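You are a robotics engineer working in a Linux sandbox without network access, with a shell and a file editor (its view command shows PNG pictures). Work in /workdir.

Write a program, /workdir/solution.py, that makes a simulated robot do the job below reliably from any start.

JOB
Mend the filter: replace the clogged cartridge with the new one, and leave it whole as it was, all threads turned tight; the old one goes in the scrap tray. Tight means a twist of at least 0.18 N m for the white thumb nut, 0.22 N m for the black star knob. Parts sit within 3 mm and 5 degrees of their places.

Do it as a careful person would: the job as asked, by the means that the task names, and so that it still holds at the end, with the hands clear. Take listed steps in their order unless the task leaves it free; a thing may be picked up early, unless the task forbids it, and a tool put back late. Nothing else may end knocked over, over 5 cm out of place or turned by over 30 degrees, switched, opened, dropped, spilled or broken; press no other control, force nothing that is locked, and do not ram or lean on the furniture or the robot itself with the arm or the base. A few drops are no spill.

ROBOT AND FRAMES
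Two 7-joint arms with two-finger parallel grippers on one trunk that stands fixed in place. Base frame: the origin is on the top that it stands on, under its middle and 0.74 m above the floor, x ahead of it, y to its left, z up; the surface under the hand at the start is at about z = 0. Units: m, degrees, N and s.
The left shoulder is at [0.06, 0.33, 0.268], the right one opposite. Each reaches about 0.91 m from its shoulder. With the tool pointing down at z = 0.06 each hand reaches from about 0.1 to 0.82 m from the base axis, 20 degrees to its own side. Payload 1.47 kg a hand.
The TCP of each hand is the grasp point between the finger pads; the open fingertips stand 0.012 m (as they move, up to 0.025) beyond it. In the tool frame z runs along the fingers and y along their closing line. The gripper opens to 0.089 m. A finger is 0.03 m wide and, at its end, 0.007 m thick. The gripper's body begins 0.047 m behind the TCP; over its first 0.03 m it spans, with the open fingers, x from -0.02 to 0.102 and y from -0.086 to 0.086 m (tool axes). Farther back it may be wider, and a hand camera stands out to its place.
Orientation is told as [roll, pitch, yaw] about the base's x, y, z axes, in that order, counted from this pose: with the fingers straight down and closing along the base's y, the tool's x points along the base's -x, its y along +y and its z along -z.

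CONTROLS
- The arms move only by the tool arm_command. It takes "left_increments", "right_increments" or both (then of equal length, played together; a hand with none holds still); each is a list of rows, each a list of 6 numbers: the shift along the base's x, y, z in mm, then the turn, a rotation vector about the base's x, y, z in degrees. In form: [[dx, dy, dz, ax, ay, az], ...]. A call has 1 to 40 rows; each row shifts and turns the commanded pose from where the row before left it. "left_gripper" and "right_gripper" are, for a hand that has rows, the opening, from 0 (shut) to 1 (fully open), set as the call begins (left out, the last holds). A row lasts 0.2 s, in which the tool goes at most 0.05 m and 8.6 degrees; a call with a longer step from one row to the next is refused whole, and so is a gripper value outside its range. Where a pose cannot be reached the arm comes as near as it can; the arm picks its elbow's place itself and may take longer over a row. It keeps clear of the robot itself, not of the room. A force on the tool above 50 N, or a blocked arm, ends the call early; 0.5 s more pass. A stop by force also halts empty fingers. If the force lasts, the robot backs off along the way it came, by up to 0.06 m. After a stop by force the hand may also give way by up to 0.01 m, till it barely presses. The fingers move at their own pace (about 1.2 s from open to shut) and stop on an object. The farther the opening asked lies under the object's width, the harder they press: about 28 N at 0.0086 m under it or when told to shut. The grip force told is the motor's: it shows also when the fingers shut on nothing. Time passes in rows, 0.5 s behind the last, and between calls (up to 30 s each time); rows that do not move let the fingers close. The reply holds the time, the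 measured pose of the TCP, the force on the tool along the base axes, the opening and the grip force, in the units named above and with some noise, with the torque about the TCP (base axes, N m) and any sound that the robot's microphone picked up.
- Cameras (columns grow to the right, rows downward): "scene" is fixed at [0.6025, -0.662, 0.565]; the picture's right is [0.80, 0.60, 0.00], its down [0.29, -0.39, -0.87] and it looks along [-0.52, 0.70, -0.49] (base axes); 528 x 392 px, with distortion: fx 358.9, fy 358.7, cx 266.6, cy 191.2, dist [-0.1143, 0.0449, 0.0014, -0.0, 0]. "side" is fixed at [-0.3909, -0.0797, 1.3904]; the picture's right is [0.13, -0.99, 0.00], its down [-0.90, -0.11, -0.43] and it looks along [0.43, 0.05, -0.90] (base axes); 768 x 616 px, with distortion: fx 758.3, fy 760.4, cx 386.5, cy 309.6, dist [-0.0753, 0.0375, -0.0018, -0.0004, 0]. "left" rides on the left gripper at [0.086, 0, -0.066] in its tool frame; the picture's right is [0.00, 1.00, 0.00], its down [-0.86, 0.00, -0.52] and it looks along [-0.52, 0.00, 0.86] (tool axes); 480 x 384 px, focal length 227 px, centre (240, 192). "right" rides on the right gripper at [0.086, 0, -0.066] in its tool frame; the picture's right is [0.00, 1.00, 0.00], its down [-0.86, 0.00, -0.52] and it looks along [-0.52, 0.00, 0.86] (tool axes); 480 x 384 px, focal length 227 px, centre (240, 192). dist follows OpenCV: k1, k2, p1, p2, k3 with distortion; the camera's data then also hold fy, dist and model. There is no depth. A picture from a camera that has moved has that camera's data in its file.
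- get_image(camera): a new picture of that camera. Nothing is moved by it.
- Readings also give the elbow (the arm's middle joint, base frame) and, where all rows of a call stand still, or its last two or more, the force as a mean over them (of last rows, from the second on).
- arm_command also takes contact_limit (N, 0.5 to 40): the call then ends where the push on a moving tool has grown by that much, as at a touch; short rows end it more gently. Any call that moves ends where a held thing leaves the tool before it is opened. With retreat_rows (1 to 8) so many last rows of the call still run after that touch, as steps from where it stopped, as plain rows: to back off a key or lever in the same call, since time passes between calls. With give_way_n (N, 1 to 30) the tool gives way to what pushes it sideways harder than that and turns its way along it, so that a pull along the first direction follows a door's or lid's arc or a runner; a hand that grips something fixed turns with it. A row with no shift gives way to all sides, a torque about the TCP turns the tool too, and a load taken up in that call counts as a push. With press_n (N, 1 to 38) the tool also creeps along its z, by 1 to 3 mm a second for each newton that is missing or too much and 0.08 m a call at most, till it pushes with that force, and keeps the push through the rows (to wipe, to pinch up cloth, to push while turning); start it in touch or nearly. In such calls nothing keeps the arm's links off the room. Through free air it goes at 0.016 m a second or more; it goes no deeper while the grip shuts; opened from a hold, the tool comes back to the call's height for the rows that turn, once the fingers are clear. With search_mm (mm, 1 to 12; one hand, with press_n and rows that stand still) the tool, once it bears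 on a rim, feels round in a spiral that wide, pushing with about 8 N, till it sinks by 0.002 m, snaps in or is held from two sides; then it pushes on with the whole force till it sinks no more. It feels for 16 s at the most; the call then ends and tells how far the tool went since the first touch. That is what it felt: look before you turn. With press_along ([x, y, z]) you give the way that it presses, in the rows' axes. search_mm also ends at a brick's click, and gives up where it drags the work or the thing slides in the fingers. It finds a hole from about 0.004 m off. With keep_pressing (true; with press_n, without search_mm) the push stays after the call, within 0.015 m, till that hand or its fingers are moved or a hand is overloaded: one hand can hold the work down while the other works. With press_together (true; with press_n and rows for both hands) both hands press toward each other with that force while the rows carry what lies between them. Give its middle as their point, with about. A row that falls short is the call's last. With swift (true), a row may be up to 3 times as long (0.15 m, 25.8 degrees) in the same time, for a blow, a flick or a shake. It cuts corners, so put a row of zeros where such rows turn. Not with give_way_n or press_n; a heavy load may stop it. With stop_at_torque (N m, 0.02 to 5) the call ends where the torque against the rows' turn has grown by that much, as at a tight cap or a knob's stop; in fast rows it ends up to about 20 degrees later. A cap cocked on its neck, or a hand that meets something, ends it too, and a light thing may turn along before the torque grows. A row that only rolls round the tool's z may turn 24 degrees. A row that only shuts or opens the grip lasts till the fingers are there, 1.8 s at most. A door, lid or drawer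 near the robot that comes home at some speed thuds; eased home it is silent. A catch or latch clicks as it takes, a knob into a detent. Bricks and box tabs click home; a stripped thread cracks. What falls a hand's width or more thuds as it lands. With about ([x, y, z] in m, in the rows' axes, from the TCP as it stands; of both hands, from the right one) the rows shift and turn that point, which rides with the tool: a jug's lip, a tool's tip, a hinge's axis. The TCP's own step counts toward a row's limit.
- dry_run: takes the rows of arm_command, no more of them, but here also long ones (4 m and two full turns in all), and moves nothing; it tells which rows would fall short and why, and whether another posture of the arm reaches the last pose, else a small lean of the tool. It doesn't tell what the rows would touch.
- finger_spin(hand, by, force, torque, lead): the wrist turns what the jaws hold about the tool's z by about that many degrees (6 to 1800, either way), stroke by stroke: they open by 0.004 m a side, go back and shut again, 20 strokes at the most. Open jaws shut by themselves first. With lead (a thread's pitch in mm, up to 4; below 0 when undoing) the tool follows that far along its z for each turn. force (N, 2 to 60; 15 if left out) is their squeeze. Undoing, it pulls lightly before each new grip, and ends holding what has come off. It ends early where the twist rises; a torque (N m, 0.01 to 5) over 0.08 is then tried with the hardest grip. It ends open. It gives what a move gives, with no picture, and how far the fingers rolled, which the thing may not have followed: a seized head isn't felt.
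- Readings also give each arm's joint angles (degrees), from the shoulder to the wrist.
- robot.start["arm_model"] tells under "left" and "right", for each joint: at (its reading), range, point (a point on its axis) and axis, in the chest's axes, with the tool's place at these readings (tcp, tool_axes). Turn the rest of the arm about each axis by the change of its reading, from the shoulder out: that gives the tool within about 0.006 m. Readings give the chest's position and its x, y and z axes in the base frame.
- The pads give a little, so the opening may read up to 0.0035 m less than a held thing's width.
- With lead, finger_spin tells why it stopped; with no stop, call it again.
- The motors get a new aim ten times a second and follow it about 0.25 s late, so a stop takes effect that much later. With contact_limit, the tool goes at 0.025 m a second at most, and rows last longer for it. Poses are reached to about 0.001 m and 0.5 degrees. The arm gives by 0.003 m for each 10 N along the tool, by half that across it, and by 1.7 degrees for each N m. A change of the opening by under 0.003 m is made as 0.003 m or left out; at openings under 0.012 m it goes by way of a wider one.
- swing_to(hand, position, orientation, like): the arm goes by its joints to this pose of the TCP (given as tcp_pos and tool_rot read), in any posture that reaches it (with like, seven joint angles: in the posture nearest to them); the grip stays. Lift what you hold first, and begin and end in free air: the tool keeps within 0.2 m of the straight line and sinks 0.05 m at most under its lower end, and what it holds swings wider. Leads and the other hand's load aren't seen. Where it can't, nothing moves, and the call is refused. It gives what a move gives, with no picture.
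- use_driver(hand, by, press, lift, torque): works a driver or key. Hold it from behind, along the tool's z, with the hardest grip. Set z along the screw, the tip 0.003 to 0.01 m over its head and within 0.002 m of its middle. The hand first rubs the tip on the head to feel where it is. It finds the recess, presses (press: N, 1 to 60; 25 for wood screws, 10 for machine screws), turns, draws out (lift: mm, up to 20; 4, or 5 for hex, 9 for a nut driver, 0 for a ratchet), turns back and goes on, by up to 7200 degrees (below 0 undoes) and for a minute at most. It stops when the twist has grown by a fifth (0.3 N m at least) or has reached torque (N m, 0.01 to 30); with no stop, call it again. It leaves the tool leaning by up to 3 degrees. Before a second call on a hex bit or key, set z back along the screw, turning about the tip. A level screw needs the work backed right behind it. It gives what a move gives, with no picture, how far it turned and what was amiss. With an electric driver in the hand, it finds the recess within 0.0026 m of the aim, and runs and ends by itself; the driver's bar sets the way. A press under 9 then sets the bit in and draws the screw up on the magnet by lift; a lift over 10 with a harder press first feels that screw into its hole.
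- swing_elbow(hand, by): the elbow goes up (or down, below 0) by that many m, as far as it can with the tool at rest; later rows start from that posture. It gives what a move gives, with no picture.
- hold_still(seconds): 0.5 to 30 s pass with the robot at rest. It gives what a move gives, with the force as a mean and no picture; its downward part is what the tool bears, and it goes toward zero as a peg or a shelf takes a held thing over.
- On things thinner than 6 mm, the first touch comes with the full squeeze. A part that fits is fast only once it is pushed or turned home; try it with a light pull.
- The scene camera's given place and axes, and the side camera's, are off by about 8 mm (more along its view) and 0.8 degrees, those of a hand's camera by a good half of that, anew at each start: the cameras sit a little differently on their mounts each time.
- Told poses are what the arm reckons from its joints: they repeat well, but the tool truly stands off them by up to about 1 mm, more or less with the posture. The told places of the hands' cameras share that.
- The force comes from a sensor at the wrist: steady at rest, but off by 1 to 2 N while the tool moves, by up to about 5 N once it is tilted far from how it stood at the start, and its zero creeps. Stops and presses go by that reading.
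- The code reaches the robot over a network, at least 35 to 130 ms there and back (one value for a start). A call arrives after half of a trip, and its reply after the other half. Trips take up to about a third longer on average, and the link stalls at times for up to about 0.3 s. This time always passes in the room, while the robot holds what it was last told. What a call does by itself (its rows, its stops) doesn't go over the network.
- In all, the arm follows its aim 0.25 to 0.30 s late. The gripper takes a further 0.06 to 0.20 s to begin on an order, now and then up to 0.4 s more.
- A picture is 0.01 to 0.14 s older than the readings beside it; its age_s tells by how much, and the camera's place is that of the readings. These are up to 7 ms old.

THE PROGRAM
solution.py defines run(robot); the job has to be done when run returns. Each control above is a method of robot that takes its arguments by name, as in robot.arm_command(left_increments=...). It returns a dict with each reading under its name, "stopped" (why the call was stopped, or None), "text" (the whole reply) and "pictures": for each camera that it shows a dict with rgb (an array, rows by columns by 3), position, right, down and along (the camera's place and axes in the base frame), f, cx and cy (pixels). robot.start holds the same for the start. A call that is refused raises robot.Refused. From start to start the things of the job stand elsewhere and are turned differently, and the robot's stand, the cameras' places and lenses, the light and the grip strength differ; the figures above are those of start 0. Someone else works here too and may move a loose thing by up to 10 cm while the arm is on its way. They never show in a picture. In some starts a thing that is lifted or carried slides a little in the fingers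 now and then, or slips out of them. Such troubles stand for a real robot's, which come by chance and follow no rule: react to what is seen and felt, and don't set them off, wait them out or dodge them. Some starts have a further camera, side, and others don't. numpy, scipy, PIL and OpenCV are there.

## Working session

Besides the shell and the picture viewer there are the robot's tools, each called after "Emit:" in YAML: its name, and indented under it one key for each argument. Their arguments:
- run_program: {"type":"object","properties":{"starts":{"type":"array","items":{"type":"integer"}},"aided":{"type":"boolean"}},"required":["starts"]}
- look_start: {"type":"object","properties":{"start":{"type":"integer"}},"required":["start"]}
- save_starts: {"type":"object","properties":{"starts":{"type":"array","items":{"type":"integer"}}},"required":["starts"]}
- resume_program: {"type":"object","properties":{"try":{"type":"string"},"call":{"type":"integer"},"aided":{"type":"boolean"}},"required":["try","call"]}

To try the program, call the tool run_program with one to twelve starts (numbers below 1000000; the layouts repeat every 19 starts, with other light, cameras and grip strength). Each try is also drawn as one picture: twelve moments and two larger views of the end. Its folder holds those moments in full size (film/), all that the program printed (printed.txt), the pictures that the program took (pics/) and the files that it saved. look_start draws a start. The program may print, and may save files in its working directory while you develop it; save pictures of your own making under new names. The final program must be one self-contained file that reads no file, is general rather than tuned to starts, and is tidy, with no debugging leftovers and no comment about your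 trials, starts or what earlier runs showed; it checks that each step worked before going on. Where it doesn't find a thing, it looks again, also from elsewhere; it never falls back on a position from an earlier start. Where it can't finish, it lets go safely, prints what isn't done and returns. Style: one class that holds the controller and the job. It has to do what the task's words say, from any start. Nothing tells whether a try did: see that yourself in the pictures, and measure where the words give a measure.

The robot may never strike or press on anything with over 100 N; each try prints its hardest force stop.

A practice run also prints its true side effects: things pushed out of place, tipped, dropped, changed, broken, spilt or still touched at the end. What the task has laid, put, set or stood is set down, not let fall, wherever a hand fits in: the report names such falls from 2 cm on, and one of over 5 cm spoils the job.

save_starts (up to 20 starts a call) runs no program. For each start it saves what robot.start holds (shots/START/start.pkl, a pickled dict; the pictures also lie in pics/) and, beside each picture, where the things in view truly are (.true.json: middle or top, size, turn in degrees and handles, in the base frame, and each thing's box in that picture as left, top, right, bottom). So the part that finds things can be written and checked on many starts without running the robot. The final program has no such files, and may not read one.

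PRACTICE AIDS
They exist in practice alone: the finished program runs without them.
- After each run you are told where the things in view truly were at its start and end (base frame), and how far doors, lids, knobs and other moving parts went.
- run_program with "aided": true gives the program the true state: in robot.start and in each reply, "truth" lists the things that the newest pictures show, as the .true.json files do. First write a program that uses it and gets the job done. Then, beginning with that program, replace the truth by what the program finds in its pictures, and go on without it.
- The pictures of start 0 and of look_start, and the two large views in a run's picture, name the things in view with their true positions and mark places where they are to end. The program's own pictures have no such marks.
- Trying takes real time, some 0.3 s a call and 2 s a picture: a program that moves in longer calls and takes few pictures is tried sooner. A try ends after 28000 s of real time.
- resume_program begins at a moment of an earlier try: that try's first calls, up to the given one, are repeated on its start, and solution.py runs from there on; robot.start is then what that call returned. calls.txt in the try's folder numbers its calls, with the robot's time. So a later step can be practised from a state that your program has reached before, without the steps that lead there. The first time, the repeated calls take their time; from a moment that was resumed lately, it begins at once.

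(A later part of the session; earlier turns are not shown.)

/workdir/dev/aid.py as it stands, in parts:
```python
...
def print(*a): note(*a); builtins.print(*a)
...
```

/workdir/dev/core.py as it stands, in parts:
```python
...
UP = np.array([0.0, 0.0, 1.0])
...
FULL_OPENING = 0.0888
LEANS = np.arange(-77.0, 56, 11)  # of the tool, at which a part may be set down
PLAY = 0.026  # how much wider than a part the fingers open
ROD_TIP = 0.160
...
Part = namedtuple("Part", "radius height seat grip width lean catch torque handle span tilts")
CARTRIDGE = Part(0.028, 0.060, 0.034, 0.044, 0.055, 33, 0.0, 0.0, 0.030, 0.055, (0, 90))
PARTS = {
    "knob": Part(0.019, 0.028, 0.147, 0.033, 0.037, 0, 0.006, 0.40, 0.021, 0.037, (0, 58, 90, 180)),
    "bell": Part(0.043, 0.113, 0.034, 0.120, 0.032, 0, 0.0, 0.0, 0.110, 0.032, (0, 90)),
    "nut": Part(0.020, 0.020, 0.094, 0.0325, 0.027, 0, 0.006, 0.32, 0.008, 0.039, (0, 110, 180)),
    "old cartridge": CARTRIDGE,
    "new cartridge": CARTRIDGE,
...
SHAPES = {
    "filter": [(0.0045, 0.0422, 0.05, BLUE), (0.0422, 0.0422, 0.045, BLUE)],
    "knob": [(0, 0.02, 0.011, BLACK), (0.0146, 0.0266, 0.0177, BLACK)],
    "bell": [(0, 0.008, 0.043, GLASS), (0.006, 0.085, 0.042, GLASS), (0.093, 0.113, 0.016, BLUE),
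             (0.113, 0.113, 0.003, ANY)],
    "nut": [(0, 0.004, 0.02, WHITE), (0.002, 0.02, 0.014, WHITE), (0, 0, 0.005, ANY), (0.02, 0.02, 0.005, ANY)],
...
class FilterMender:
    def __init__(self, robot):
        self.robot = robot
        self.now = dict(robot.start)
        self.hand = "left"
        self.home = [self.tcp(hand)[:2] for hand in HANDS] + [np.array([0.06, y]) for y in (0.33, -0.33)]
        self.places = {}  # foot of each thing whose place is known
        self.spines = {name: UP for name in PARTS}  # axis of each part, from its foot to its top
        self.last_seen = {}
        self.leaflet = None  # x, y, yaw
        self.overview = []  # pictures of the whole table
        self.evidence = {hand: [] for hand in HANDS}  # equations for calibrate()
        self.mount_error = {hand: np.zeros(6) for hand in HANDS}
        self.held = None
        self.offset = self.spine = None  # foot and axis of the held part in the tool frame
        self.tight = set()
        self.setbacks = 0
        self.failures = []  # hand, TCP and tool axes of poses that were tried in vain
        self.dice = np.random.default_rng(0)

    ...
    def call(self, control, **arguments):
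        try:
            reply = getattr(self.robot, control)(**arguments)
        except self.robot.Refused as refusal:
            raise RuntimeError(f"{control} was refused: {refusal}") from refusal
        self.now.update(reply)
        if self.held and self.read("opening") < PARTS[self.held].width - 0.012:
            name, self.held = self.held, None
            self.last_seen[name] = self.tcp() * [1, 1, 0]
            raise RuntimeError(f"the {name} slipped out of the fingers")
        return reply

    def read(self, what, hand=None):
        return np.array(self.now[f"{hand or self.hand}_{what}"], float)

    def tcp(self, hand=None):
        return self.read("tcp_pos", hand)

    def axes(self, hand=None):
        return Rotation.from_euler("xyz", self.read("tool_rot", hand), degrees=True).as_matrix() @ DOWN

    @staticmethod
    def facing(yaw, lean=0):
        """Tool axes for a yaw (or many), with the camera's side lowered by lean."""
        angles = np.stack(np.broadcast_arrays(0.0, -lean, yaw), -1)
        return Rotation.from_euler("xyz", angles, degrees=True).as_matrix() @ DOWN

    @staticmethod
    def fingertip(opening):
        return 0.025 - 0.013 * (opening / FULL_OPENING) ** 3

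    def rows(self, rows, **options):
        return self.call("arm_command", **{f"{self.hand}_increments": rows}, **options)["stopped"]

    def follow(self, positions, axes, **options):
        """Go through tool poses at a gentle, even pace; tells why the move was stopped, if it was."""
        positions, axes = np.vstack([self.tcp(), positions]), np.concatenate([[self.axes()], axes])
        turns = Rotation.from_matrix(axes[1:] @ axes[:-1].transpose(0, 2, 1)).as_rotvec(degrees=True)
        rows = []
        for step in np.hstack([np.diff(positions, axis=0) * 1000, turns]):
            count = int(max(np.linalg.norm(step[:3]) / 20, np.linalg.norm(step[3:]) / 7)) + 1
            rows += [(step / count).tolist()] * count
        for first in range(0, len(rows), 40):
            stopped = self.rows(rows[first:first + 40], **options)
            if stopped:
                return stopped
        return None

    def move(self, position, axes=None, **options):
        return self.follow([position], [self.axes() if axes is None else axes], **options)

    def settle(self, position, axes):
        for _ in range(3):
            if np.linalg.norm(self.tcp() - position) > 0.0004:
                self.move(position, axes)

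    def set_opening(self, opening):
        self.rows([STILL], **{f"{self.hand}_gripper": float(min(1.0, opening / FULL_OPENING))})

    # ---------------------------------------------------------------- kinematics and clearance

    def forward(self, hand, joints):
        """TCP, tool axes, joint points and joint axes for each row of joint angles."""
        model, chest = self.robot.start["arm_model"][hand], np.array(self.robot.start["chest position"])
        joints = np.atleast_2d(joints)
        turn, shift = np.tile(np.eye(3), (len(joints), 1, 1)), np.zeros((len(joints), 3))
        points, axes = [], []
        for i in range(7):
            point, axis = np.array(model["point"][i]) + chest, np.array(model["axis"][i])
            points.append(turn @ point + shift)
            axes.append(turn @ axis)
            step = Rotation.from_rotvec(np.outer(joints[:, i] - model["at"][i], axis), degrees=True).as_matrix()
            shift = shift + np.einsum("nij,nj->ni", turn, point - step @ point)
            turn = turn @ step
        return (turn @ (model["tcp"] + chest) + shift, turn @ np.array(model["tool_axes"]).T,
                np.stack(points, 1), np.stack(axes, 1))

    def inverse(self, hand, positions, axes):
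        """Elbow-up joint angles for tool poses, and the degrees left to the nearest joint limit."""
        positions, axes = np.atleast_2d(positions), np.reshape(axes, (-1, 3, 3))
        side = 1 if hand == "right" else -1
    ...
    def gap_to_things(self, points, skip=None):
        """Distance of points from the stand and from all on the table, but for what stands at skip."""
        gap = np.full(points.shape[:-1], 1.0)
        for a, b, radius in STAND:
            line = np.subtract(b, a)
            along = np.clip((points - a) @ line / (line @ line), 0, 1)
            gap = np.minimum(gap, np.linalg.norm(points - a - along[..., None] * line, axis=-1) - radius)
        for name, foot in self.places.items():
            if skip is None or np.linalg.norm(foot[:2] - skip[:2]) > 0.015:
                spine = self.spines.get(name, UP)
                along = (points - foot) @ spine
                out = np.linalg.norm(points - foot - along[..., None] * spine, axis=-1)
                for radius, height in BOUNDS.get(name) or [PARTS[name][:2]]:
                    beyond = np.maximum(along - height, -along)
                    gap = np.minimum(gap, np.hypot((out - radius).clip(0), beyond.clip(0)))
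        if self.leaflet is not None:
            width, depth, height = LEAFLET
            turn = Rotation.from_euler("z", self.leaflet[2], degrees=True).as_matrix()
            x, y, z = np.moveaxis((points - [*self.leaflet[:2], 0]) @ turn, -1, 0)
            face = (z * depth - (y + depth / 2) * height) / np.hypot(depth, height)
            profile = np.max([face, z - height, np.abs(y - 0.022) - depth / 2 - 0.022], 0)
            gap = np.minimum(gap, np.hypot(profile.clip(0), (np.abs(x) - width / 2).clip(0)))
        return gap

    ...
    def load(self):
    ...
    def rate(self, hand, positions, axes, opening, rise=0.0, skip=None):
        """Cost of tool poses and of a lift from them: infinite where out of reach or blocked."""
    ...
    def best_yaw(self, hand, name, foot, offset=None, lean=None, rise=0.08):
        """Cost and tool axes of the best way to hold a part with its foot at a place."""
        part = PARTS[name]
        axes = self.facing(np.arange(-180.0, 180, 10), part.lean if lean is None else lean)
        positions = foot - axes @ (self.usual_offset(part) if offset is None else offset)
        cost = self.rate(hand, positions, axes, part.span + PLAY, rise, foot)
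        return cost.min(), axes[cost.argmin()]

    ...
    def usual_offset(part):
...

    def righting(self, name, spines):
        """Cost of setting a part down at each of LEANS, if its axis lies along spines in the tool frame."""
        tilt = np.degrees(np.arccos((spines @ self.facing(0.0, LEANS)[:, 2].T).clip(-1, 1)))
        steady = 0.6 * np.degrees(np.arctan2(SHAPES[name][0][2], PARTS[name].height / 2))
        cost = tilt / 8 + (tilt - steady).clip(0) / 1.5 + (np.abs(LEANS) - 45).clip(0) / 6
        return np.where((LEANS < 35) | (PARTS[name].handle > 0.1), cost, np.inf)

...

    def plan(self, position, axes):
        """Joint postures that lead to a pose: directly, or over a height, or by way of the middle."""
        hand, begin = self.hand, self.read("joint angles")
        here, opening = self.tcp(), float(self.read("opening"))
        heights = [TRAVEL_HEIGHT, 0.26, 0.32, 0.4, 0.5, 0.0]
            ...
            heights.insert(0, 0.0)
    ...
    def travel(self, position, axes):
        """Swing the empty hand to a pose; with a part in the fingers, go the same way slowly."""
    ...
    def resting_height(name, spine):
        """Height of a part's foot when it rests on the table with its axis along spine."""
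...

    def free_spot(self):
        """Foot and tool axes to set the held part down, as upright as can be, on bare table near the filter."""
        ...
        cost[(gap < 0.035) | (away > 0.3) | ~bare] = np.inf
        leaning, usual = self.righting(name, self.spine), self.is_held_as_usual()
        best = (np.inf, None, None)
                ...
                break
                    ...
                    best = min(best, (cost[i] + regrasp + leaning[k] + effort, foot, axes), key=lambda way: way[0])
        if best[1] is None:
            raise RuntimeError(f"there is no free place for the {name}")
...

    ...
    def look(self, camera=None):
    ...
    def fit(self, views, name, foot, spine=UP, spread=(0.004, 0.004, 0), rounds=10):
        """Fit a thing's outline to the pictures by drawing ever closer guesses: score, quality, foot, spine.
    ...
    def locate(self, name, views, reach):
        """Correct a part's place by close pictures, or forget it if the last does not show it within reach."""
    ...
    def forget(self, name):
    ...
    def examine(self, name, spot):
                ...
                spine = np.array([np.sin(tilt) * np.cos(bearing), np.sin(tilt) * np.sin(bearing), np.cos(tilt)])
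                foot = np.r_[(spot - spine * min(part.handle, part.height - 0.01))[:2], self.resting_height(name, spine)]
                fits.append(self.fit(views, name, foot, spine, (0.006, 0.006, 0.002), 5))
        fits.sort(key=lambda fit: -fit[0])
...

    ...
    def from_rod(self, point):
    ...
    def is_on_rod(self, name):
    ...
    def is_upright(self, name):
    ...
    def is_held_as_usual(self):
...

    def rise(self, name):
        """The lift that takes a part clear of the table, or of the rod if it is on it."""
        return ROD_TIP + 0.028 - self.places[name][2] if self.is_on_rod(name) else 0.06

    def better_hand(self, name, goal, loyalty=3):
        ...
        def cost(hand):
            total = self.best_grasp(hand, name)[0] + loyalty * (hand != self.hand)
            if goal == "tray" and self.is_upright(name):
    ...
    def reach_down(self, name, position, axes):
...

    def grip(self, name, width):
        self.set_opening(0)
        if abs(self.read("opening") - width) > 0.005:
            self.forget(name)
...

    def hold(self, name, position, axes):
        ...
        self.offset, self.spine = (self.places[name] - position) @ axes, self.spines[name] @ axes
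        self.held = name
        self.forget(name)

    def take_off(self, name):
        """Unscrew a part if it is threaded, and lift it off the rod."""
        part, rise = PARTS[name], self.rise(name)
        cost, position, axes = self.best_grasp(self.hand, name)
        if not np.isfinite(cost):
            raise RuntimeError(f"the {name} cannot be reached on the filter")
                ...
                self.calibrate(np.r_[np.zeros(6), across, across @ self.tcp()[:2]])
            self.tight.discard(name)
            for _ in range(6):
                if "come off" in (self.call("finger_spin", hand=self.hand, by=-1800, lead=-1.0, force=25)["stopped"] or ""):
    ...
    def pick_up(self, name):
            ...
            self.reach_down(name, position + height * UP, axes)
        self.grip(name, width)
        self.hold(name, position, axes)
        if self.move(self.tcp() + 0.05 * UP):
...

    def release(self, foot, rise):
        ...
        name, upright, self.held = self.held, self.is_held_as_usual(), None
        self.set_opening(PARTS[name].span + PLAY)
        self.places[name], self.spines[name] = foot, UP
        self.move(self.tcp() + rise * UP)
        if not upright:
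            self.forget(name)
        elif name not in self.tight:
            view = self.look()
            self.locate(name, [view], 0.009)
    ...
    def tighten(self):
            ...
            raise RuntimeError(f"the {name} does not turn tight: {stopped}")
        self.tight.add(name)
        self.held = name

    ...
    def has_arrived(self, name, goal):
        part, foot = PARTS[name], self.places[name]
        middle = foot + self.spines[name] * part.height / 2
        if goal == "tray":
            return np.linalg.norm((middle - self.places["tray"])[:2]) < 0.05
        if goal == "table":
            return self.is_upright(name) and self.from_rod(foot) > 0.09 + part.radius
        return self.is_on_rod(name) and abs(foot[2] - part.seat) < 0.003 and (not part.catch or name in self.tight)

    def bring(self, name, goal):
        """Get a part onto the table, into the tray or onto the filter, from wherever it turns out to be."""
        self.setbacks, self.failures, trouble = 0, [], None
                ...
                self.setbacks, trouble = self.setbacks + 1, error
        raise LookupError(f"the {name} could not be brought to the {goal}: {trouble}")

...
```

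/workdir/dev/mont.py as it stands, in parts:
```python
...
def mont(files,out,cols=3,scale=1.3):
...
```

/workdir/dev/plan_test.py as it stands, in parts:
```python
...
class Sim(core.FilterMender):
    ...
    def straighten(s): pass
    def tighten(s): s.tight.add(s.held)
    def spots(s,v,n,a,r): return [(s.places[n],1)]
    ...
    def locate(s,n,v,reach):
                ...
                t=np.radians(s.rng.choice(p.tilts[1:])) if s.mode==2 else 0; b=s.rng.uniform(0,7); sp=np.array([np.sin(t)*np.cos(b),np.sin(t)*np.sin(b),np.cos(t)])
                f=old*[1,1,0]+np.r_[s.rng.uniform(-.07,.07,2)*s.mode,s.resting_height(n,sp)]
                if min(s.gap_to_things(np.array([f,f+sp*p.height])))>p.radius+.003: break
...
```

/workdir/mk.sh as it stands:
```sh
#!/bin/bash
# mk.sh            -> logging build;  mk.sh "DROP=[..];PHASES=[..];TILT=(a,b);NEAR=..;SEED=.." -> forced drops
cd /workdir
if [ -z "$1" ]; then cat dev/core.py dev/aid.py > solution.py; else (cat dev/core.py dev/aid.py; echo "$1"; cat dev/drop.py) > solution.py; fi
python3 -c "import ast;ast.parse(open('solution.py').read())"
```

View /workdir/v/a.png

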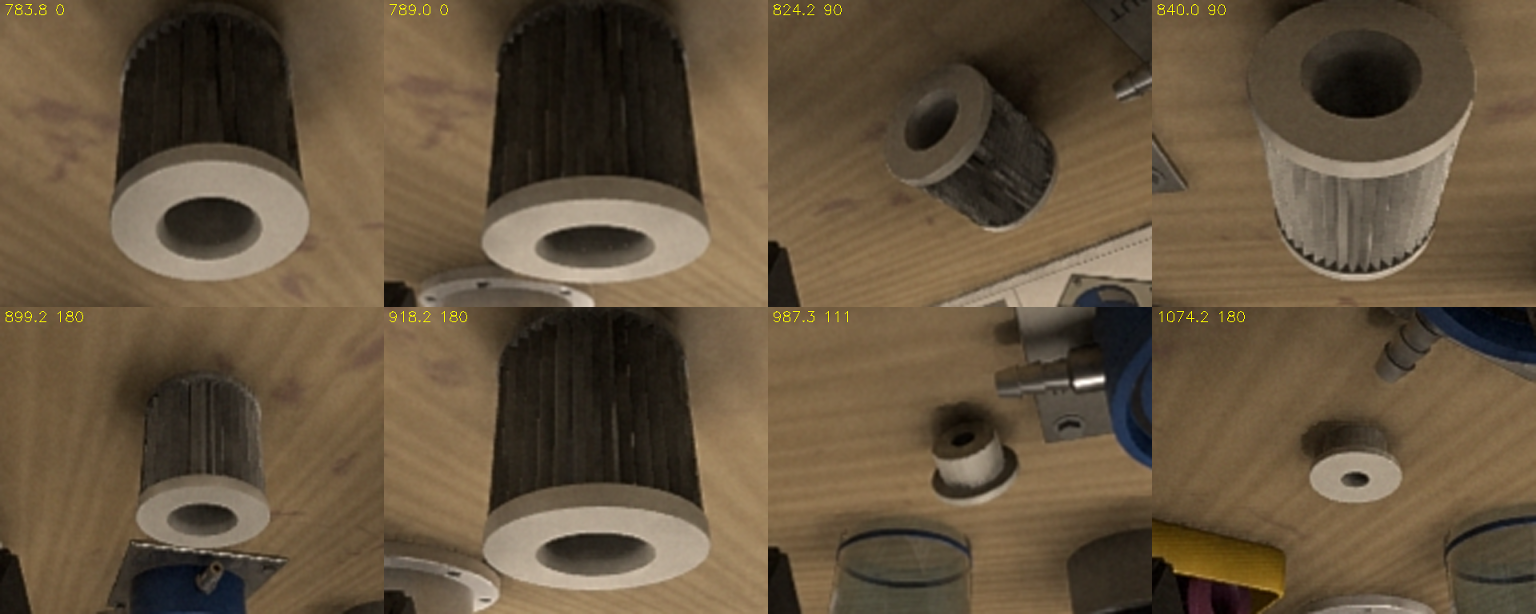

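```bash
cd /workdir && awk '{print}' runs/030_start1/calls.txt | grep -n "" | sed -n '1,3p'; grep -E " 10(3[0-9]|4[0-9]|5[0-2])\.[0-9]" runs/030_start1/calls.txt | cut -c1-220
```

```text
1:1 0.1 s get_image
2:2 2.6 s get_image
3:3 8.3 s get_image
359 1031.0 s get_image
360 1039.8 s arm_command
361 1044.2 s arm_command
362 1045.0 s arm_command
363 1045.1 s get_image
364 1047.6 s arm_command
365 1048.8 s arm_command
366 1050.4 s arm_command
367 1051.8 s arm_command
```

```bash
cd /workdir && cat > solution.py <<'EOF'
import numpy as np
def run(robot):
    def show(tag):
        r=robot.get_image(camera='right'); robot.get_image(camera='scene')
        print(tag,r.get('right_tcp_pos'),r.get('right_tool_rot'),r.get('right_contact_force'),r.get('right_opening'),[(t['centre'],t['tilt']) for t in r['truth'] if 'nut' in t['name']])
    show('start')
    for k in range(3):
        r=robot.arm_command(right_increments=[[0,0,-17.7,0,0,0]],contact_limit=4); print(r['stopped']); show('down')
        if r['stopped']: break
    robot.arm_command(right_increments=[[0]*6],right_gripper=0.73); show('open')
    robot.arm_command(right_increments=[[0,0,16,0,0,0]]*5); show('up')
EOF
```

```text
(no output)
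```

Emit:
resume_program:
  try: "030_start1"
  call: 363
  aided: true

```text
start 1: the program ran to its end; ended at 1052 s after 14 calls; force stops 0; side effects: filter clogged was dropped, not set down; picture: runs/031_start1/film.png
truly, at the start (base frame, m): cartridge middle [0.256, -0.177, 0.03], turned 70.0 degrees; clear filter bell middle [0.22, -0.03, 0.091], turned -90.0 degrees; white thumb nut middle [0.22, -0.03, 0.104], turned -90.0 degrees; black star knob middle [0.22, -0.03, 0.161], turned -90.0 degrees; clogged cartridge middle [0.22, -0.03, 0.064], turned -90.0 degrees; filter scrap top [0.24, 0.305, 0.004], turned -90.0 degrees; leaflet middle [0.481, -0.262, 0.133], turned -86.0 degrees; scrap tray middle [0.24, 0.305, 0.015], turned -90.0 degrees
truly, at the end (base frame, m): cartridge middle [0.219, -0.03, 0.064], turned 14.0 degrees; clear filter bell middle [0.063, 0.149, 0.057], turned -170.0 degrees; white thumb nut middle [0.199, 0.118, 0.01], turned -125.0 degrees; black star knob middle [0.393, 0.071, 0.014], turned 24.0 degrees; clogged cartridge middle [0.225, 0.277, 0.032], turned 143.0 degrees; filter scrap top [0.239, 0.296, 0.004], turned -90.0 degrees; scrap tray middle [0.239, 0.296, 0.015], turned -90.0 degrees; leaflet middle [0.481, -0.262, 0.133], turned -86.0 degrees
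start None None None None [([0.238, 0.119, 0.067], 49)]
None
down None None None None [([0.238, 0.119, 0.049], 49)]
stopped in row 1 (right hand): the force on the tool changed by as much as was asked; the commanded pose now lies on the row's line, as far along as the tool got
down None None None None [([0.238, 0.119, 0.033], 49)]
open None None None None [([0.199, 0.118, 0.01], 180)]
up None None None None [([0.199, 0.118, 0.01], 180)]
```

```bash
cd /workdir && ls runs/031_start1/pics | grep png | tr '\n' ' '; python3 - <<'EOF'
import sys; sys.path.insert(0,'dev')
from mont import *
import json
fs=sorted(glob.glob('runs/031_start1/pics/*.png'))
r=[f for f in fs if 'right' in f][-5:]; s=[f for f in fs if 'scene' in f][-5:]
ims=[cv2.imread(f) for f in r[1:]]+[cv2.imread(f)[150:290,240:415] for f in s[1:]]
mont(ims,'v/a.png',4,0.85)
for f in r: j=json.load(open(f[:-4]+'.json')); print(j['position'],j['along'],j['right'])
EOF
grep '"time": 1045' runs/030_start1/log.jsonl | python3 -c "
import sys,json
for l in sys.stdin: print({k:v for k,v in json.loads(l)['now'].items() if 'right' in k})"
```

```text
399_right.png 400_right.png 401_scene.png 403_right.png 404_scene.png 406_right.png 407_scene.png 409_right.png 410_scene.png 412_right.png 413_scene.png [0.2983, 0.1307, 0.168] [-0.7063, -0.1223, -0.6973] [-0.1728, 0.985, 0.0023]
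[0.2984, 0.1306, 0.1507] [-0.7061, -0.1225, -0.6974] [-0.1729, 0.9849, 0.002]
[0.2985, 0.1307, 0.1347] [-0.7054, -0.1227, -0.6981] [-0.173, 0.9849, 0.0018]
[0.2986, 0.1307, 0.1347] [-0.7055, -0.1224, -0.6981] [-0.1724, 0.985, 0.0016]
[0.2977, 0.131, 0.2149] [-0.705, -0.122, -0.6986] [-0.1719, 0.9851, 0.0014]
{'right_tcp_pos': [0.254, 0.1222, 0.0686], 'right_tool_rot': [0.3, 77.0, 10.3], 'right_contact_force': [0.3, -0.9, -0.4], 'right_moment': [0.05, 0.04, -0.15], 'right_opening': 0.0395, 'right_grasp_force': 27.0, 'right_joint angles': [34.9, 71.7, 23.1, 57.1, 26.2, 114.1, -137.4], 'right_elbow': [0.2889, -0.145, 0.314], 'right_mean force': [0.39, -0.26, -0.41], "right joints allow a turn about the tool's z of": [330.0, -70.0], 'right hand out of reach, approached as far as the arm can': 'row 1'}
```

View /workdir/v/a.png

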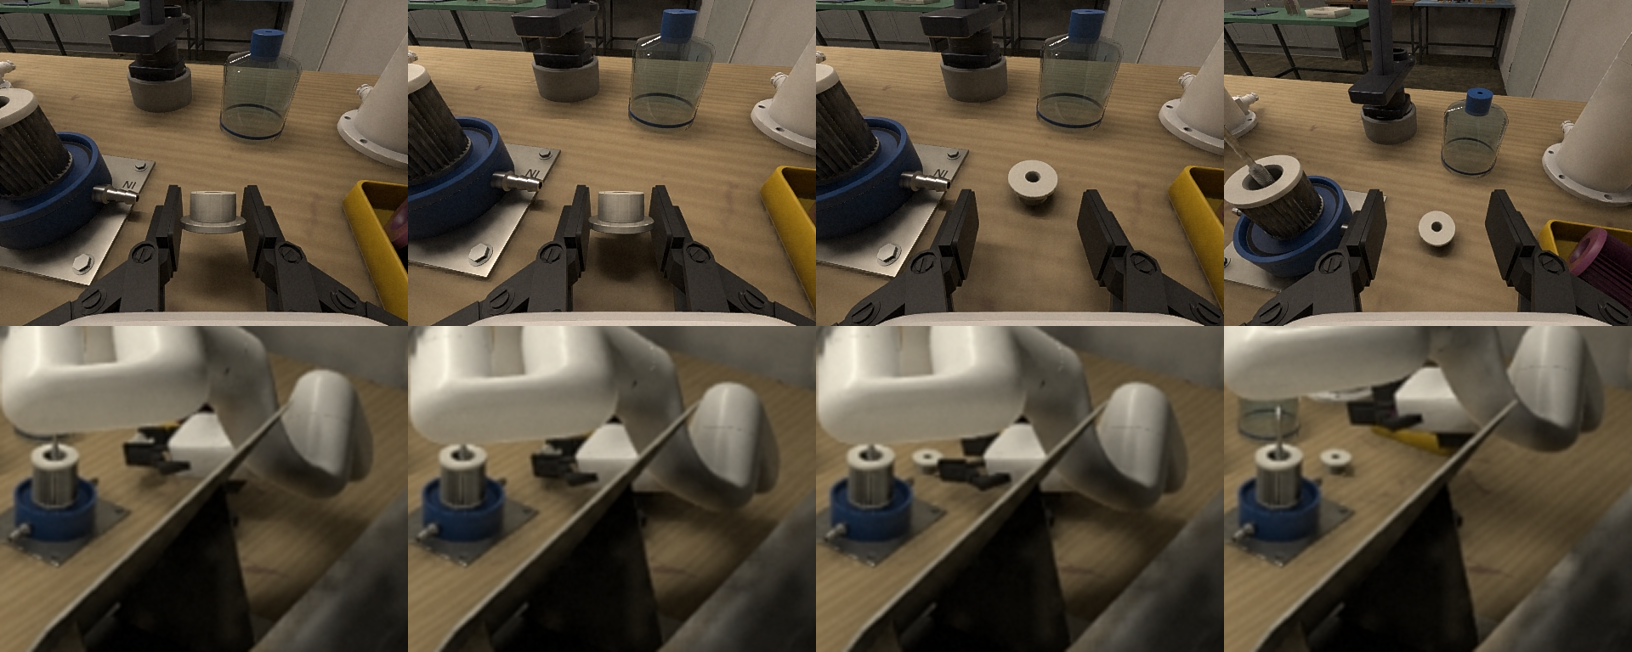

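```bash
cd /workdir && cp dev/core.py dev/core_b.py && python3 - <<'EOF'
s=open('dev/core.py').read()
def rep(a,b,n=1):
    global s
    assert s.count(a)>=1,(a,s.count(a))
    assert n==0 or s.count(a)==n,(a,s.count(a))
    s=s.replace(a,b)
def between(a,b,new):
    global s
    i=s.index(a); j=s.index(b,i); s=s[:i]+new+s[j:]
rep("LEANS = np.arange(-77.0, 56, 11)  # of the tool, at which a part may be set down","LEANS = np.arange(-66.0, 56, 11)  # of the tool, at which a part may be grasped and set down")
rep("        self.tight = set()\n","        self.put_down = set()  # parts that last left the fingers as they should\n")
rep("""        if self.held and self.read("opening") < PARTS[self.held].width - 0.012:""","""        if self.held and self.read("opening") < min(PARTS[self.held].width, PARTS[self.held].height) - 0.011:""")
rep("if skip is None or np.linalg.norm(foot[:2] - skip[:2]) > 0.015:","""if skip is None or np.linalg.norm(foot[:2] - skip[:2]) > (0.06 if name == "tray" else 0.015):""")
between("    def righting(self, name, spines):","    def plan(self",'''    @staticmethod
    def extent(name, cosine):
        """How far a part reaches from its foot in a direction that has this cosine with its axis."""
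        sine = np.sqrt(np.clip(1 - np.square(cosine), 0, 1))
        return np.max([z * cosine + radius * sine for *ends, radius, _ in SHAPES[name] for z in ends], 0)

    def resting(self, name, point, spine):
        """Foot and axis of a part over a point of the table, in the way of resting that is nearest to spine."""
        tilt = min(np.radians(PARTS[name].tilts), key=lambda tilt: abs(np.arccos(np.clip(spine[2], -1, 1)) - tilt))
        bearing = np.arctan2(spine[1], spine[0])
        spine = np.array([np.sin(tilt) * np.cos(bearing), np.sin(tilt) * np.sin(bearing), np.cos(tilt)])
        return np.r_[point[:2], self.extent(name, -spine[2])], spine

    def righting(self, name, spines, handle):
        """Cost of setting a part down at each of LEANS, if its axis lies along spines in the tool frame.

        It is least where the part comes to stand, and more where it has to be taken up once again.
        """
        tilts = np.array(PARTS[name].tilts)
        off = np.abs(np.degrees(np.arccos((spines @ self.facing(0.0, LEANS)[:, 2].T).clip(-1, 1)))[..., None] - tilts)
        steady = np.where(tilts, 10, 0.55 * np.degrees(np.arctan2(SHAPES[name][0][2], PARTS[name].height / 2)))
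        cost = (off / 8 + (off - steady).clip(0) + np.where(tilts, 10 + tilts / 7, 0)).min(-1)
        return np.where((LEANS < 35) | (handle > 0.1), cost + (np.abs(LEANS) - 45).clip(0) / 6, np.inf)

    def best_grasp(self, hand, name, foot, spine):
        """The best way to grasp a part as it rests; a fallen one so that it can be stood up."""
        part = PARTS[name]
        if spine[2] > 0.999:
            cost, axes = self.best_yaw(hand, name, foot, rise=self.rise(foot))
            return Grasp(cost, foot - axes @ self.usual_offset(part), axes, part.handle, part.width)
        ways = [(part.handle, part.span, np.arange(0, 360, 20 if spine[2] < -0.9 else 180)),
                (part.height / 2, 2 * part.radius, [0, 180]), (part.height / 2, part.height, [90, 270])]
        grasps = []
        for handle, width, turns in ways:
            if width < FULL_OPENING:
                turn, lean, roll = (values.ravel() for values in np.meshgrid(turns, LEANS, [0, -35, 35]))
                axes = self.facing(np.degrees(np.arctan2(spine[1], spine[0])) + turn, lean)
                axes = Rotation.from_rotvec(np.outer(roll, spine), degrees=True).as_matrix() @ axes
                opening, tip = min(max(width, part.span) + PLAY, FULL_OPENING), self.fingertip(width)
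                positions = foot + spine * handle - axes[:, :, 2] * (tip - 0.009)
                lowest = positions[:, 2] + tip * axes[:, 2, 2] - np.abs(axes[:, 2, :2]) @ [0.015, opening / 2 + 0.007]
                raised = (0.003 - lowest).clip(0)
                positions[:, 2] += raised
                cost = self.rate(hand, positions, axes, opening, 0.08, foot) + np.abs(roll) / 25 + 3 * len(grasps)
                cost += self.righting(name, spine @ axes, handle).min(1) + raised / 0.002
                palm = ((foot - positions) * axes[:, :, 2]).sum(1) - self.extent(name, -axes[:, :, 2] @ spine)
                cost[(palm < -0.04) | (raised > 0.008)] = np.inf
                best = cost.argmin()
                grasps.append(Grasp(cost[best], positions[best], axes[best], handle, width))
        return min(grasps, key=lambda grasp: grasp.cost)

''')
rep('''CARTRIDGE = Part(''','''Grasp = namedtuple("Grasp", "cost position axes handle width")
CARTRIDGE = Part(''')
between("    @staticmethod\n    def resting_height","    def free_spot","")
between("        leaning, usual = self.righting","        if best[1] is None:",'''        leaning, usual = self.righting(name, self.spine, -self.offset @ self.spine), self.is_held_as_usual()
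        best = (np.inf, None, None)
        for i in np.argsort(cost)[:120:1 if usual else 5]:
            for k in np.argsort(leaning)[:1 if usual else 4]:
                if cost[i] + leaning[k] + 2 < best[0]:
                    foot = grid[i] + self.extent(name, -self.facing(0.0, LEANS[k])[2] @ self.spine) * UP
                    effort, axes = self.best_yaw(self.hand, name, foot, self.offset, LEANS[k], 0.14)
                    effort += cost[i] + leaning[k]
                    if effort < best[0] and not usual:
                        effort += self.best_grasp(self.hand, name, *self.resting(name, foot, axes @ self.spine)).cost
                    best = min(best, (effort, foot, axes), key=lambda choice: choice[0])
''')
rep('''                foot = np.r_[(spot - spine * min(part.handle, part.height - 0.01))[:2], self.resting_height(name, spine)]
                fits.append(self.fit(views, name, foot, spine, (0.006, 0.006, 0.002), 5))''','''                guess = self.resting(name, spot - spine * min(part.handle, part.height - 0.01), spine)
                fits.append(self.fit(views, name, *guess, (0.006, 0.006, 0.002), 5))''')
rep('''    def rise(self, name):
        """The lift that takes a part clear of the table, or of the rod if it is on it."""
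        return ROD_TIP + 0.028 - self.places[name][2] if self.is_on_rod(name) else 0.06''','''    def rise(self, foot):
        """The lift that takes a part clear of the table, or of the rod if it is on it."""
        return ROD_TIP + 0.028 - foot[2] if self.from_rod(foot) < 0.008 else 0.06''')
rep("total = self.best_grasp(hand, name)[0] + loyalty","total = self.best_grasp(hand, name, self.places[name], self.spines[name]).cost + loyalty")
rep('''    def grip(self, name, width):
        self.set_opening(0)
        if abs(self.read("opening") - width) > 0.005:''','''    def grip(self, name, width):
        self.set_opening(0)
        if abs(self.read("opening") - width) > (0.005 if self.is_upright(name) else 0.014):''')
rep('''        self.held = name
        self.forget(name)
''','''        self.held = name
        self.put_down.discard(name)
        self.forget(name)
''')
rep('''        part, rise = PARTS[name], self.rise(name)
        cost, position, axes = self.best_grasp(self.hand, name)
''','''        part, rise = PARTS[name], self.rise(self.places[name])
        cost, position, axes, *_ = self.best_grasp(self.hand, name, self.places[name], UP)
''')
rep("            self.tight.discard(name)\n","")
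between("        part = PARTS[name]\n        width = part.width if self.is_upright","        self.grip(name, width)\n        self.hold",'''        cost, position, axes, handle, width = self.best_grasp(self.hand, name, self.places[name], self.spines[name])
        if not np.isfinite(cost):
            raise RuntimeError(f"the {name} cannot be reached")
        self.set_opening(max(width, PARTS[name].span) + PLAY)
        self.travel(position + 0.08 * UP, axes)
        views = []
        for reach, height in ((0.018, 0.04), (0.006, 0.0)):
            before = self.places[name] + self.spines[name] * handle
            views.append(self.look())
            self.locate(name, views, reach)
            position = position + (self.places[name] + self.spines[name] * handle - before) * [1, 1, 0]
            self.reach_down(name, position + height * UP, axes)
''')
rep('''        self.set_opening(PARTS[name].span + PLAY)
        self.places[name], self.spines[name] = foot, UP
        self.move(self.tcp() + rise * UP)
        if not upright:
            self.forget(name)
        elif name not in self.tight:
''','''        self.set_opening(max(self.read("opening"), PARTS[name].span) + PLAY)
        self.places[name], self.spines[name] = foot, UP
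        self.put_down.add(name)
        self.move(self.tcp() + rise * UP)
        if not upright:
            self.forget(name)
        elif not (PARTS[name].catch and self.is_on_rod(name)):
''')
rep("        self.tight.add(name)\n","")
between("        part, foot = PARTS[name], self.places[name]\n        middle","    def bring",'''        part, foot = PARTS[name], self.places[name]
        if goal == "table":
            return self.is_upright(name) and self.from_rod(foot) > 0.1 and self.gap_to_things(foot, foot) > part.radius + 0.02
        if goal == "tray":
            there = np.linalg.norm((foot - self.places["tray"])[:2]) < 0.04
        else:
            there = self.is_on_rod(name) and abs(foot[2] - part.seat) < 0.003
        return there and name in self.put_down

''')
rep('''        raise LookupError(f"the {name} could not be brought to the {goal}: {trouble}")''','''        raise LookupError(f"the {name} could not be brought to the {goal}: {trouble or 'it does not stay there'}")''')
open('dev/core.py','w').write(s)
EOF
sed -i 's/s.resting_height(n,sp)/s.extent(n,-sp[2])/g; s/def tighten(s): s.tight.add(s.held)/def tighten(s): pass/; s/lim={.knob.:28,.nut.:60,.bell.:33}/lim={"knob":24,"nut":42,"bell":28}/' dev/plan_test.py
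cd dev; (time OMP_NUM_THREADS=1 timeout 550 python3 -u plan_test.py 2 0 1 all) 2>&1 | sed 's/.*old\[[^]]*\] </</' 
```

```text
<nut [0.36 0.24] 110> v3 tilt33 nut[ 0.3 -0.23] v3
<bell [0.37 0.15] 90> v3 tilt13 bel[0.4 0.17] v3
<new cartridge [ 0.42 -0.32] 90> v3 tilt35 new[ 0.3 -0.28] v3
<new cartridge [ 0.32 -0.3 ] 90> v3 tilt24 new[0.1 0.15] v3
3 4 apart 0.034 25s kno[0.37 0.1 ] bel[0.5 0.02] nut[ 0.32 -0.18] old[0.24 0.3 ] R <knob [0.45 0. ] 90> v3 tilt13 kno[ 0.42 -0. ] v3
<knob [ 0.35 -0.22] 180> v3 tilt92 kno[ 0.38 -0.01] v3 tilt2 kno[0.33 0.06] v3
<knob [0.34 0.07] 90> v3 tilt13 kno[ 0.27 -0.2 ] v3
<knob [0.23 0.18] 58> v3 tilt59 kno[0.35 0.12] v3 tilt14 kno[0.35 0.12] v3
<knob [0.33 0.08] 90> v3 tilt24 kno[0.35 0.12] v3 tilt14 kno[0.35 0.12] v3
<nut [ 0.25 -0.09] 180> v3 tilt114 nut[ 0.3 -0.18] v3 tilt33 nut[ 0.27 -0.2 ] v3
<nut [ 0.33 -0.4 ] 180> v2 tilt114 nut[ 0.25 -0.28] v3 tilt110 nut[ 0.3 -0.3] v3 tilt121 nut[ 0.3 -0.3] v3 tilt33 nut[ 0.3 -0.3] v3
<new cartridge [ 0.3 -0.28] 90> v3 tilt101 new[ 0.27 -0.23] v3 tilt24 new[ 0.27 -0.23] v3
<new cartridge [ 0.2 -0.28] 90> v3 tilt13 new[ 0.25 -0.23] v3
<knob [0.25 0.21] 90> v3 tilt13 kno[ 0.35 -0.28] v3
<knob [0.42 0.18] 90> v3 tilt13 kno[0.35 0.12] v3
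<knob [0.43 0.05] 90> v3 tilt13 kno[0.4 0.07] v3
<bell [ 0.33 -0.39] 90> v2 tilt24 bel[ 0.35 -0.28] v3

real	9m10.026s
user	0m1.190s
sys	0m0.590s
```

```bash
cd /workdir && ./mk.sh "DROP=['knob','bell','nut','old cartridge','new cartridge'];PHASES=['off','on'];TILT=(15,50);NEAR=0.12;SEED=0"
```

```text
(no output)
```

Emit:
run_program:
  starts: [1,2,9,5,8,13]
  aided: true

```text
start 1: the program ran to its end; ended at 421 s after 145 calls; force stops 0; side effects: none; picture: runs/032_start1/film.png
truly, at the start (base frame, m): cartridge middle [0.256, -0.177, 0.03], turned 70.0 degrees; clear filter bell middle [0.22, -0.03, 0.091], turned -90.0 degrees; white thumb nut middle [0.22, -0.03, 0.104], turned -90.0 degrees; black star knob middle [0.22, -0.03, 0.161], turned -90.0 degrees; clogged cartridge middle [0.22, -0.03, 0.064], turned -90.0 degrees; filter scrap top [0.24, 0.305, 0.004], turned -90.0 degrees; leaflet middle [0.481, -0.262, 0.133], turned -86.0 degrees; scrap tray middle [0.24, 0.305, 0.015], turned -90.0 degrees
truly, at the end (base frame, m): cartridge middle [0.256, -0.177, 0.03], turned 70.0 degrees; clear filter bell middle [-0.161, 0.223, 0.043], turned -109.0 degrees; white thumb nut middle [0.22, -0.03, 0.104], turned -90.0 degrees; black star knob middle [0.371, 0.072, 0.014], turned 14.0 degrees; clogged cartridge middle [0.22, -0.03, 0.064], turned -90.0 degrees; filter scrap top [0.24, 0.305, 0.004], turned -90.0 degrees
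Stopped: the bell could not be brought to the table: there is no free way for the arm. Not done: bell to the table, nut to the table, old cartridge to the tray, new cartridge to the filter, nut to the filter, bell to the filter, knob to the filter
The arm is not back at rest: there is no free way for the arm

start 2: the program ran to its end; ended at 2055 s after 901 calls; force stops 10, the hardest at 82 N; side effects: none; picture: runs/032_start2/film.png
truly, at the start (base frame, m): cartridge middle [0.238, -0.319, 0.03], turned 156.0 degrees; clear filter bell middle [0.22, -0.03, 0.091], turned -90.0 degrees; white thumb nut middle [0.22, -0.03, 0.104], turned -90.0 degrees; black star knob middle [0.22, -0.03, 0.161], turned -90.0 degrees; clogged cartridge middle [0.22, -0.03, 0.064], turned -90.0 degrees; filter scrap top [0.24, 0.305, 0.004], turned -90.0 degrees; leaflet middle [0.47, -0.115, 0.133], turned -94.0 degrees; scrap tray middle [0.24, 0.305, 0.015], turned -90.0 degrees
truly, at the end (base frame, m): cartridge middle [0.22, -0.03, 0.064], turned 39.0 degrees; clear filter bell middle [0.305, 0.139, 0.049], turned 101.0 degrees; white thumb nut middle [0.22, -0.03, 0.104], turned 142.0 degrees; black star knob middle [0.195, 0.12, 0.014], turned 8.0 degrees; clogged cartridge middle [0.238, 0.308, 0.034], turned -74.0 degrees; filter scrap top [0.23, 0.306, 0.004], turned -89.0 degrees
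Stopped: the bell could not be brought to the filter: the arm did not get there: stopped (left hand): the force on the tool passed its limit at 50 N (the readings are from after the stop); the commanded pose is now the measured one. Not done: bell to the filter, knob to the filter

start 9: the program ran to its end; ended at 344 s after 98 calls; force stops 0; side effects: none; picture: runs/032_start9/film.png
truly, at the start (base frame, m): cartridge middle [0.336, -0.159, 0.03], turned 90.0 degrees; clear filter bell middle [0.247, -0.078, 0.091], turned -45.0 degrees; white thumb nut middle [0.247, -0.078, 0.104], turned -45.0 degrees; black star knob middle [0.247, -0.078, 0.161], turned -45.0 degrees; clogged cartridge middle [0.247, -0.078, 0.064], turned -45.0 degrees; filter scrap top [0.025, 0.173, 0.004], turned -45.0 degrees; leaflet middle [0.489, 0.025, 0.133], turned -37.0 degrees
truly, at the end (base frame, m): cartridge middle [0.336, -0.159, 0.03], turned 90.0 degrees; clear filter bell middle [0.247, -0.078, 0.091], turned -45.0 degrees; white thumb nut middle [0.247, -0.078, 0.104], turned -45.0 degrees; black star knob middle [0.294, 0.165, 0.017], turned 170.0 degrees; clogged cartridge middle [0.247, -0.078, 0.064], turned -45.0 degrees; filter scrap top [0.025, 0.173, 0.004], turned -45.0 degrees; leaflet middle [0.489, 0.025, 0.133], turned -37.0 degrees; scrap tray middle [0.025, 0.173, 0.015], turned -45.0 degrees
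Stopped: the knob could not be brought to the table: swing_to was refused: it found no way there; nothing moved. Not done: knob to the table, bell to the table, nut to the table, old cartridge to the tray, new cartridge to the filter, nut to the filter, bell to the filter, knob to the filter
The arm is not back at rest: swing_to was refused: it found no way there; nothing moved

start 5: the program ran to its end; ended at 825 s after 423 calls; force stops 1, the hardest at 69 N; side effects: filter bell is still touched; picture: runs/032_start5/film.png
truly, at the start (base frame, m): cartridge middle [0.215, -0.269, 0.03], turned -119.0 degrees; clear filter bell middle [0.22, -0.03, 0.091], turned -90.0 degrees; white thumb nut middle [0.22, -0.03, 0.104], turned -90.0 degrees; black star knob middle [0.22, -0.03, 0.161], turned -90.0 degrees; clogged cartridge middle [0.22, -0.03, 0.064], turned -90.0 degrees; filter scrap top [0.24, 0.305, 0.004], turned -90.0 degrees; leaflet middle [0.479, -0.108, 0.133], turned -94.0 degrees; scrap tray middle [0.24, 0.305, 0.015], turned -90.0 degrees
truly, at the end (base frame, m): cartridge middle [0.215, -0.269, 0.03], turned -119.0 degrees; clear filter bell middle [0.081, 0.059, 0.052], turned 123.0 degrees; white thumb nut middle [0.22, -0.03, 0.104], turned -90.0 degrees; black star knob middle [0.295, 0.119, 0.014], turned 39.0 degrees; clogged cartridge middle [0.22, -0.03, 0.064], turned -90.0 degrees; filter scrap top [0.239, 0.311, 0.004], turned -90.0 degrees
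Stopped: the bell is nowhere to be seen. Not done: bell to the table, nut to the table, old cartridge to the tray, new cartridge to the filter, nut to the filter, bell to the filter, knob to the filter

start 8: the program ran to its end; ended at 751 s after 222 calls; force stops 0; side effects: none; picture: runs/032_start8/film.png
truly, at the start (base frame, m): cartridge middle [0.265, -0.12, 0.03], turned -121.0 degrees; clear filter bell middle [0.22, 0.02, 0.091], turned -90.0 degrees; white thumb nut middle [0.22, 0.02, 0.104], turned -90.0 degrees; black star knob middle [0.22, 0.02, 0.161], turned -90.0 degrees; clogged cartridge middle [0.22, 0.02, 0.064], turned -90.0 degrees; filter scrap top [0.24, 0.355, 0.004], turned -90.0 degrees; leaflet middle [0.493, -0.199, 0.133], turned -104.0 degrees; scrap tray middle [0.24, 0.355, 0.015], turned -90.0 degrees
truly, at the end (base frame, m): cartridge middle [0.265, -0.12, 0.03], turned -121.0 degrees; clear filter bell middle [0.24, 0.189, 0.057], turned -57.0 degrees; white thumb nut middle [0.293, 0.032, 0.012], turned -33.0 degrees; black star knob middle [0.394, 0.145, 0.014], turned -95.0 degrees; clogged cartridge middle [0.22, 0.02, 0.064], turned -90.0 degrees; filter scrap top [0.24, 0.355, 0.004], turned -90.0 degrees
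Stopped: the nut could not be brought to the table: the nut cannot be reached. Not done: nut to the table, old cartridge to the tray, new cartridge to the filter, nut to the filter, bell to the filter, knob to the filter

start 13: the program ran to its end; ended at 917 s after 342 calls; force stops 0; side effects: filter clogged was dropped, not set down; pressed on garage door with the arm or base; picture: runs/032_start13/film.png
truly, at the start (base frame, m): cartridge middle [0.358, -0.32, 0.03], turned -16.0 degrees; clear filter bell middle [0.247, -0.078, 0.091], turned -45.0 degrees; white thumb nut middle [0.247, -0.078, 0.104], turned -45.0 degrees; black star knob middle [0.247, -0.078, 0.161], turned -45.0 degrees; clogged cartridge middle [0.247, -0.078, 0.064], turned -45.0 degrees; filter scrap top [0.025, 0.173, 0.004], turned -45.0 degrees; leaflet middle [0.565, -0.059, 0.133], turned -61.0 degrees
truly, at the end (base frame, m): cartridge middle [0.358, -0.32, 0.03], turned -16.0 degrees; clear filter bell middle [0.193, 0.138, 0.057], turned -27.0 degrees; white thumb nut middle [0.39, -0.123, 0.01], turned -16.0 degrees; black star knob middle [0.346, 0.197, 0.014], turned 56.0 degrees; clogged cartridge middle [0.069, 0.187, 0.032], turned -46.0 degrees; filter scrap top [0.032, 0.18, 0.004], turned -43.0 degrees; scrap tray middle [0.032, 0.18, 0.015], turned -43.0 degrees
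Stopped: the old cartridge could not be brought to the tray: the arm did not get there: stopped (left hand): the arm was blocked; the commanded pose is now the measured one. Not done: old cartridge to the tray, new cartridge to the filter, nut to the filter, bell to the filter, knob to the filter
The arm is not back at rest: the arm did not get there: stopped (left hand): the arm was blocked (upper arm on something outside); the commanded pose is now the measured one
```

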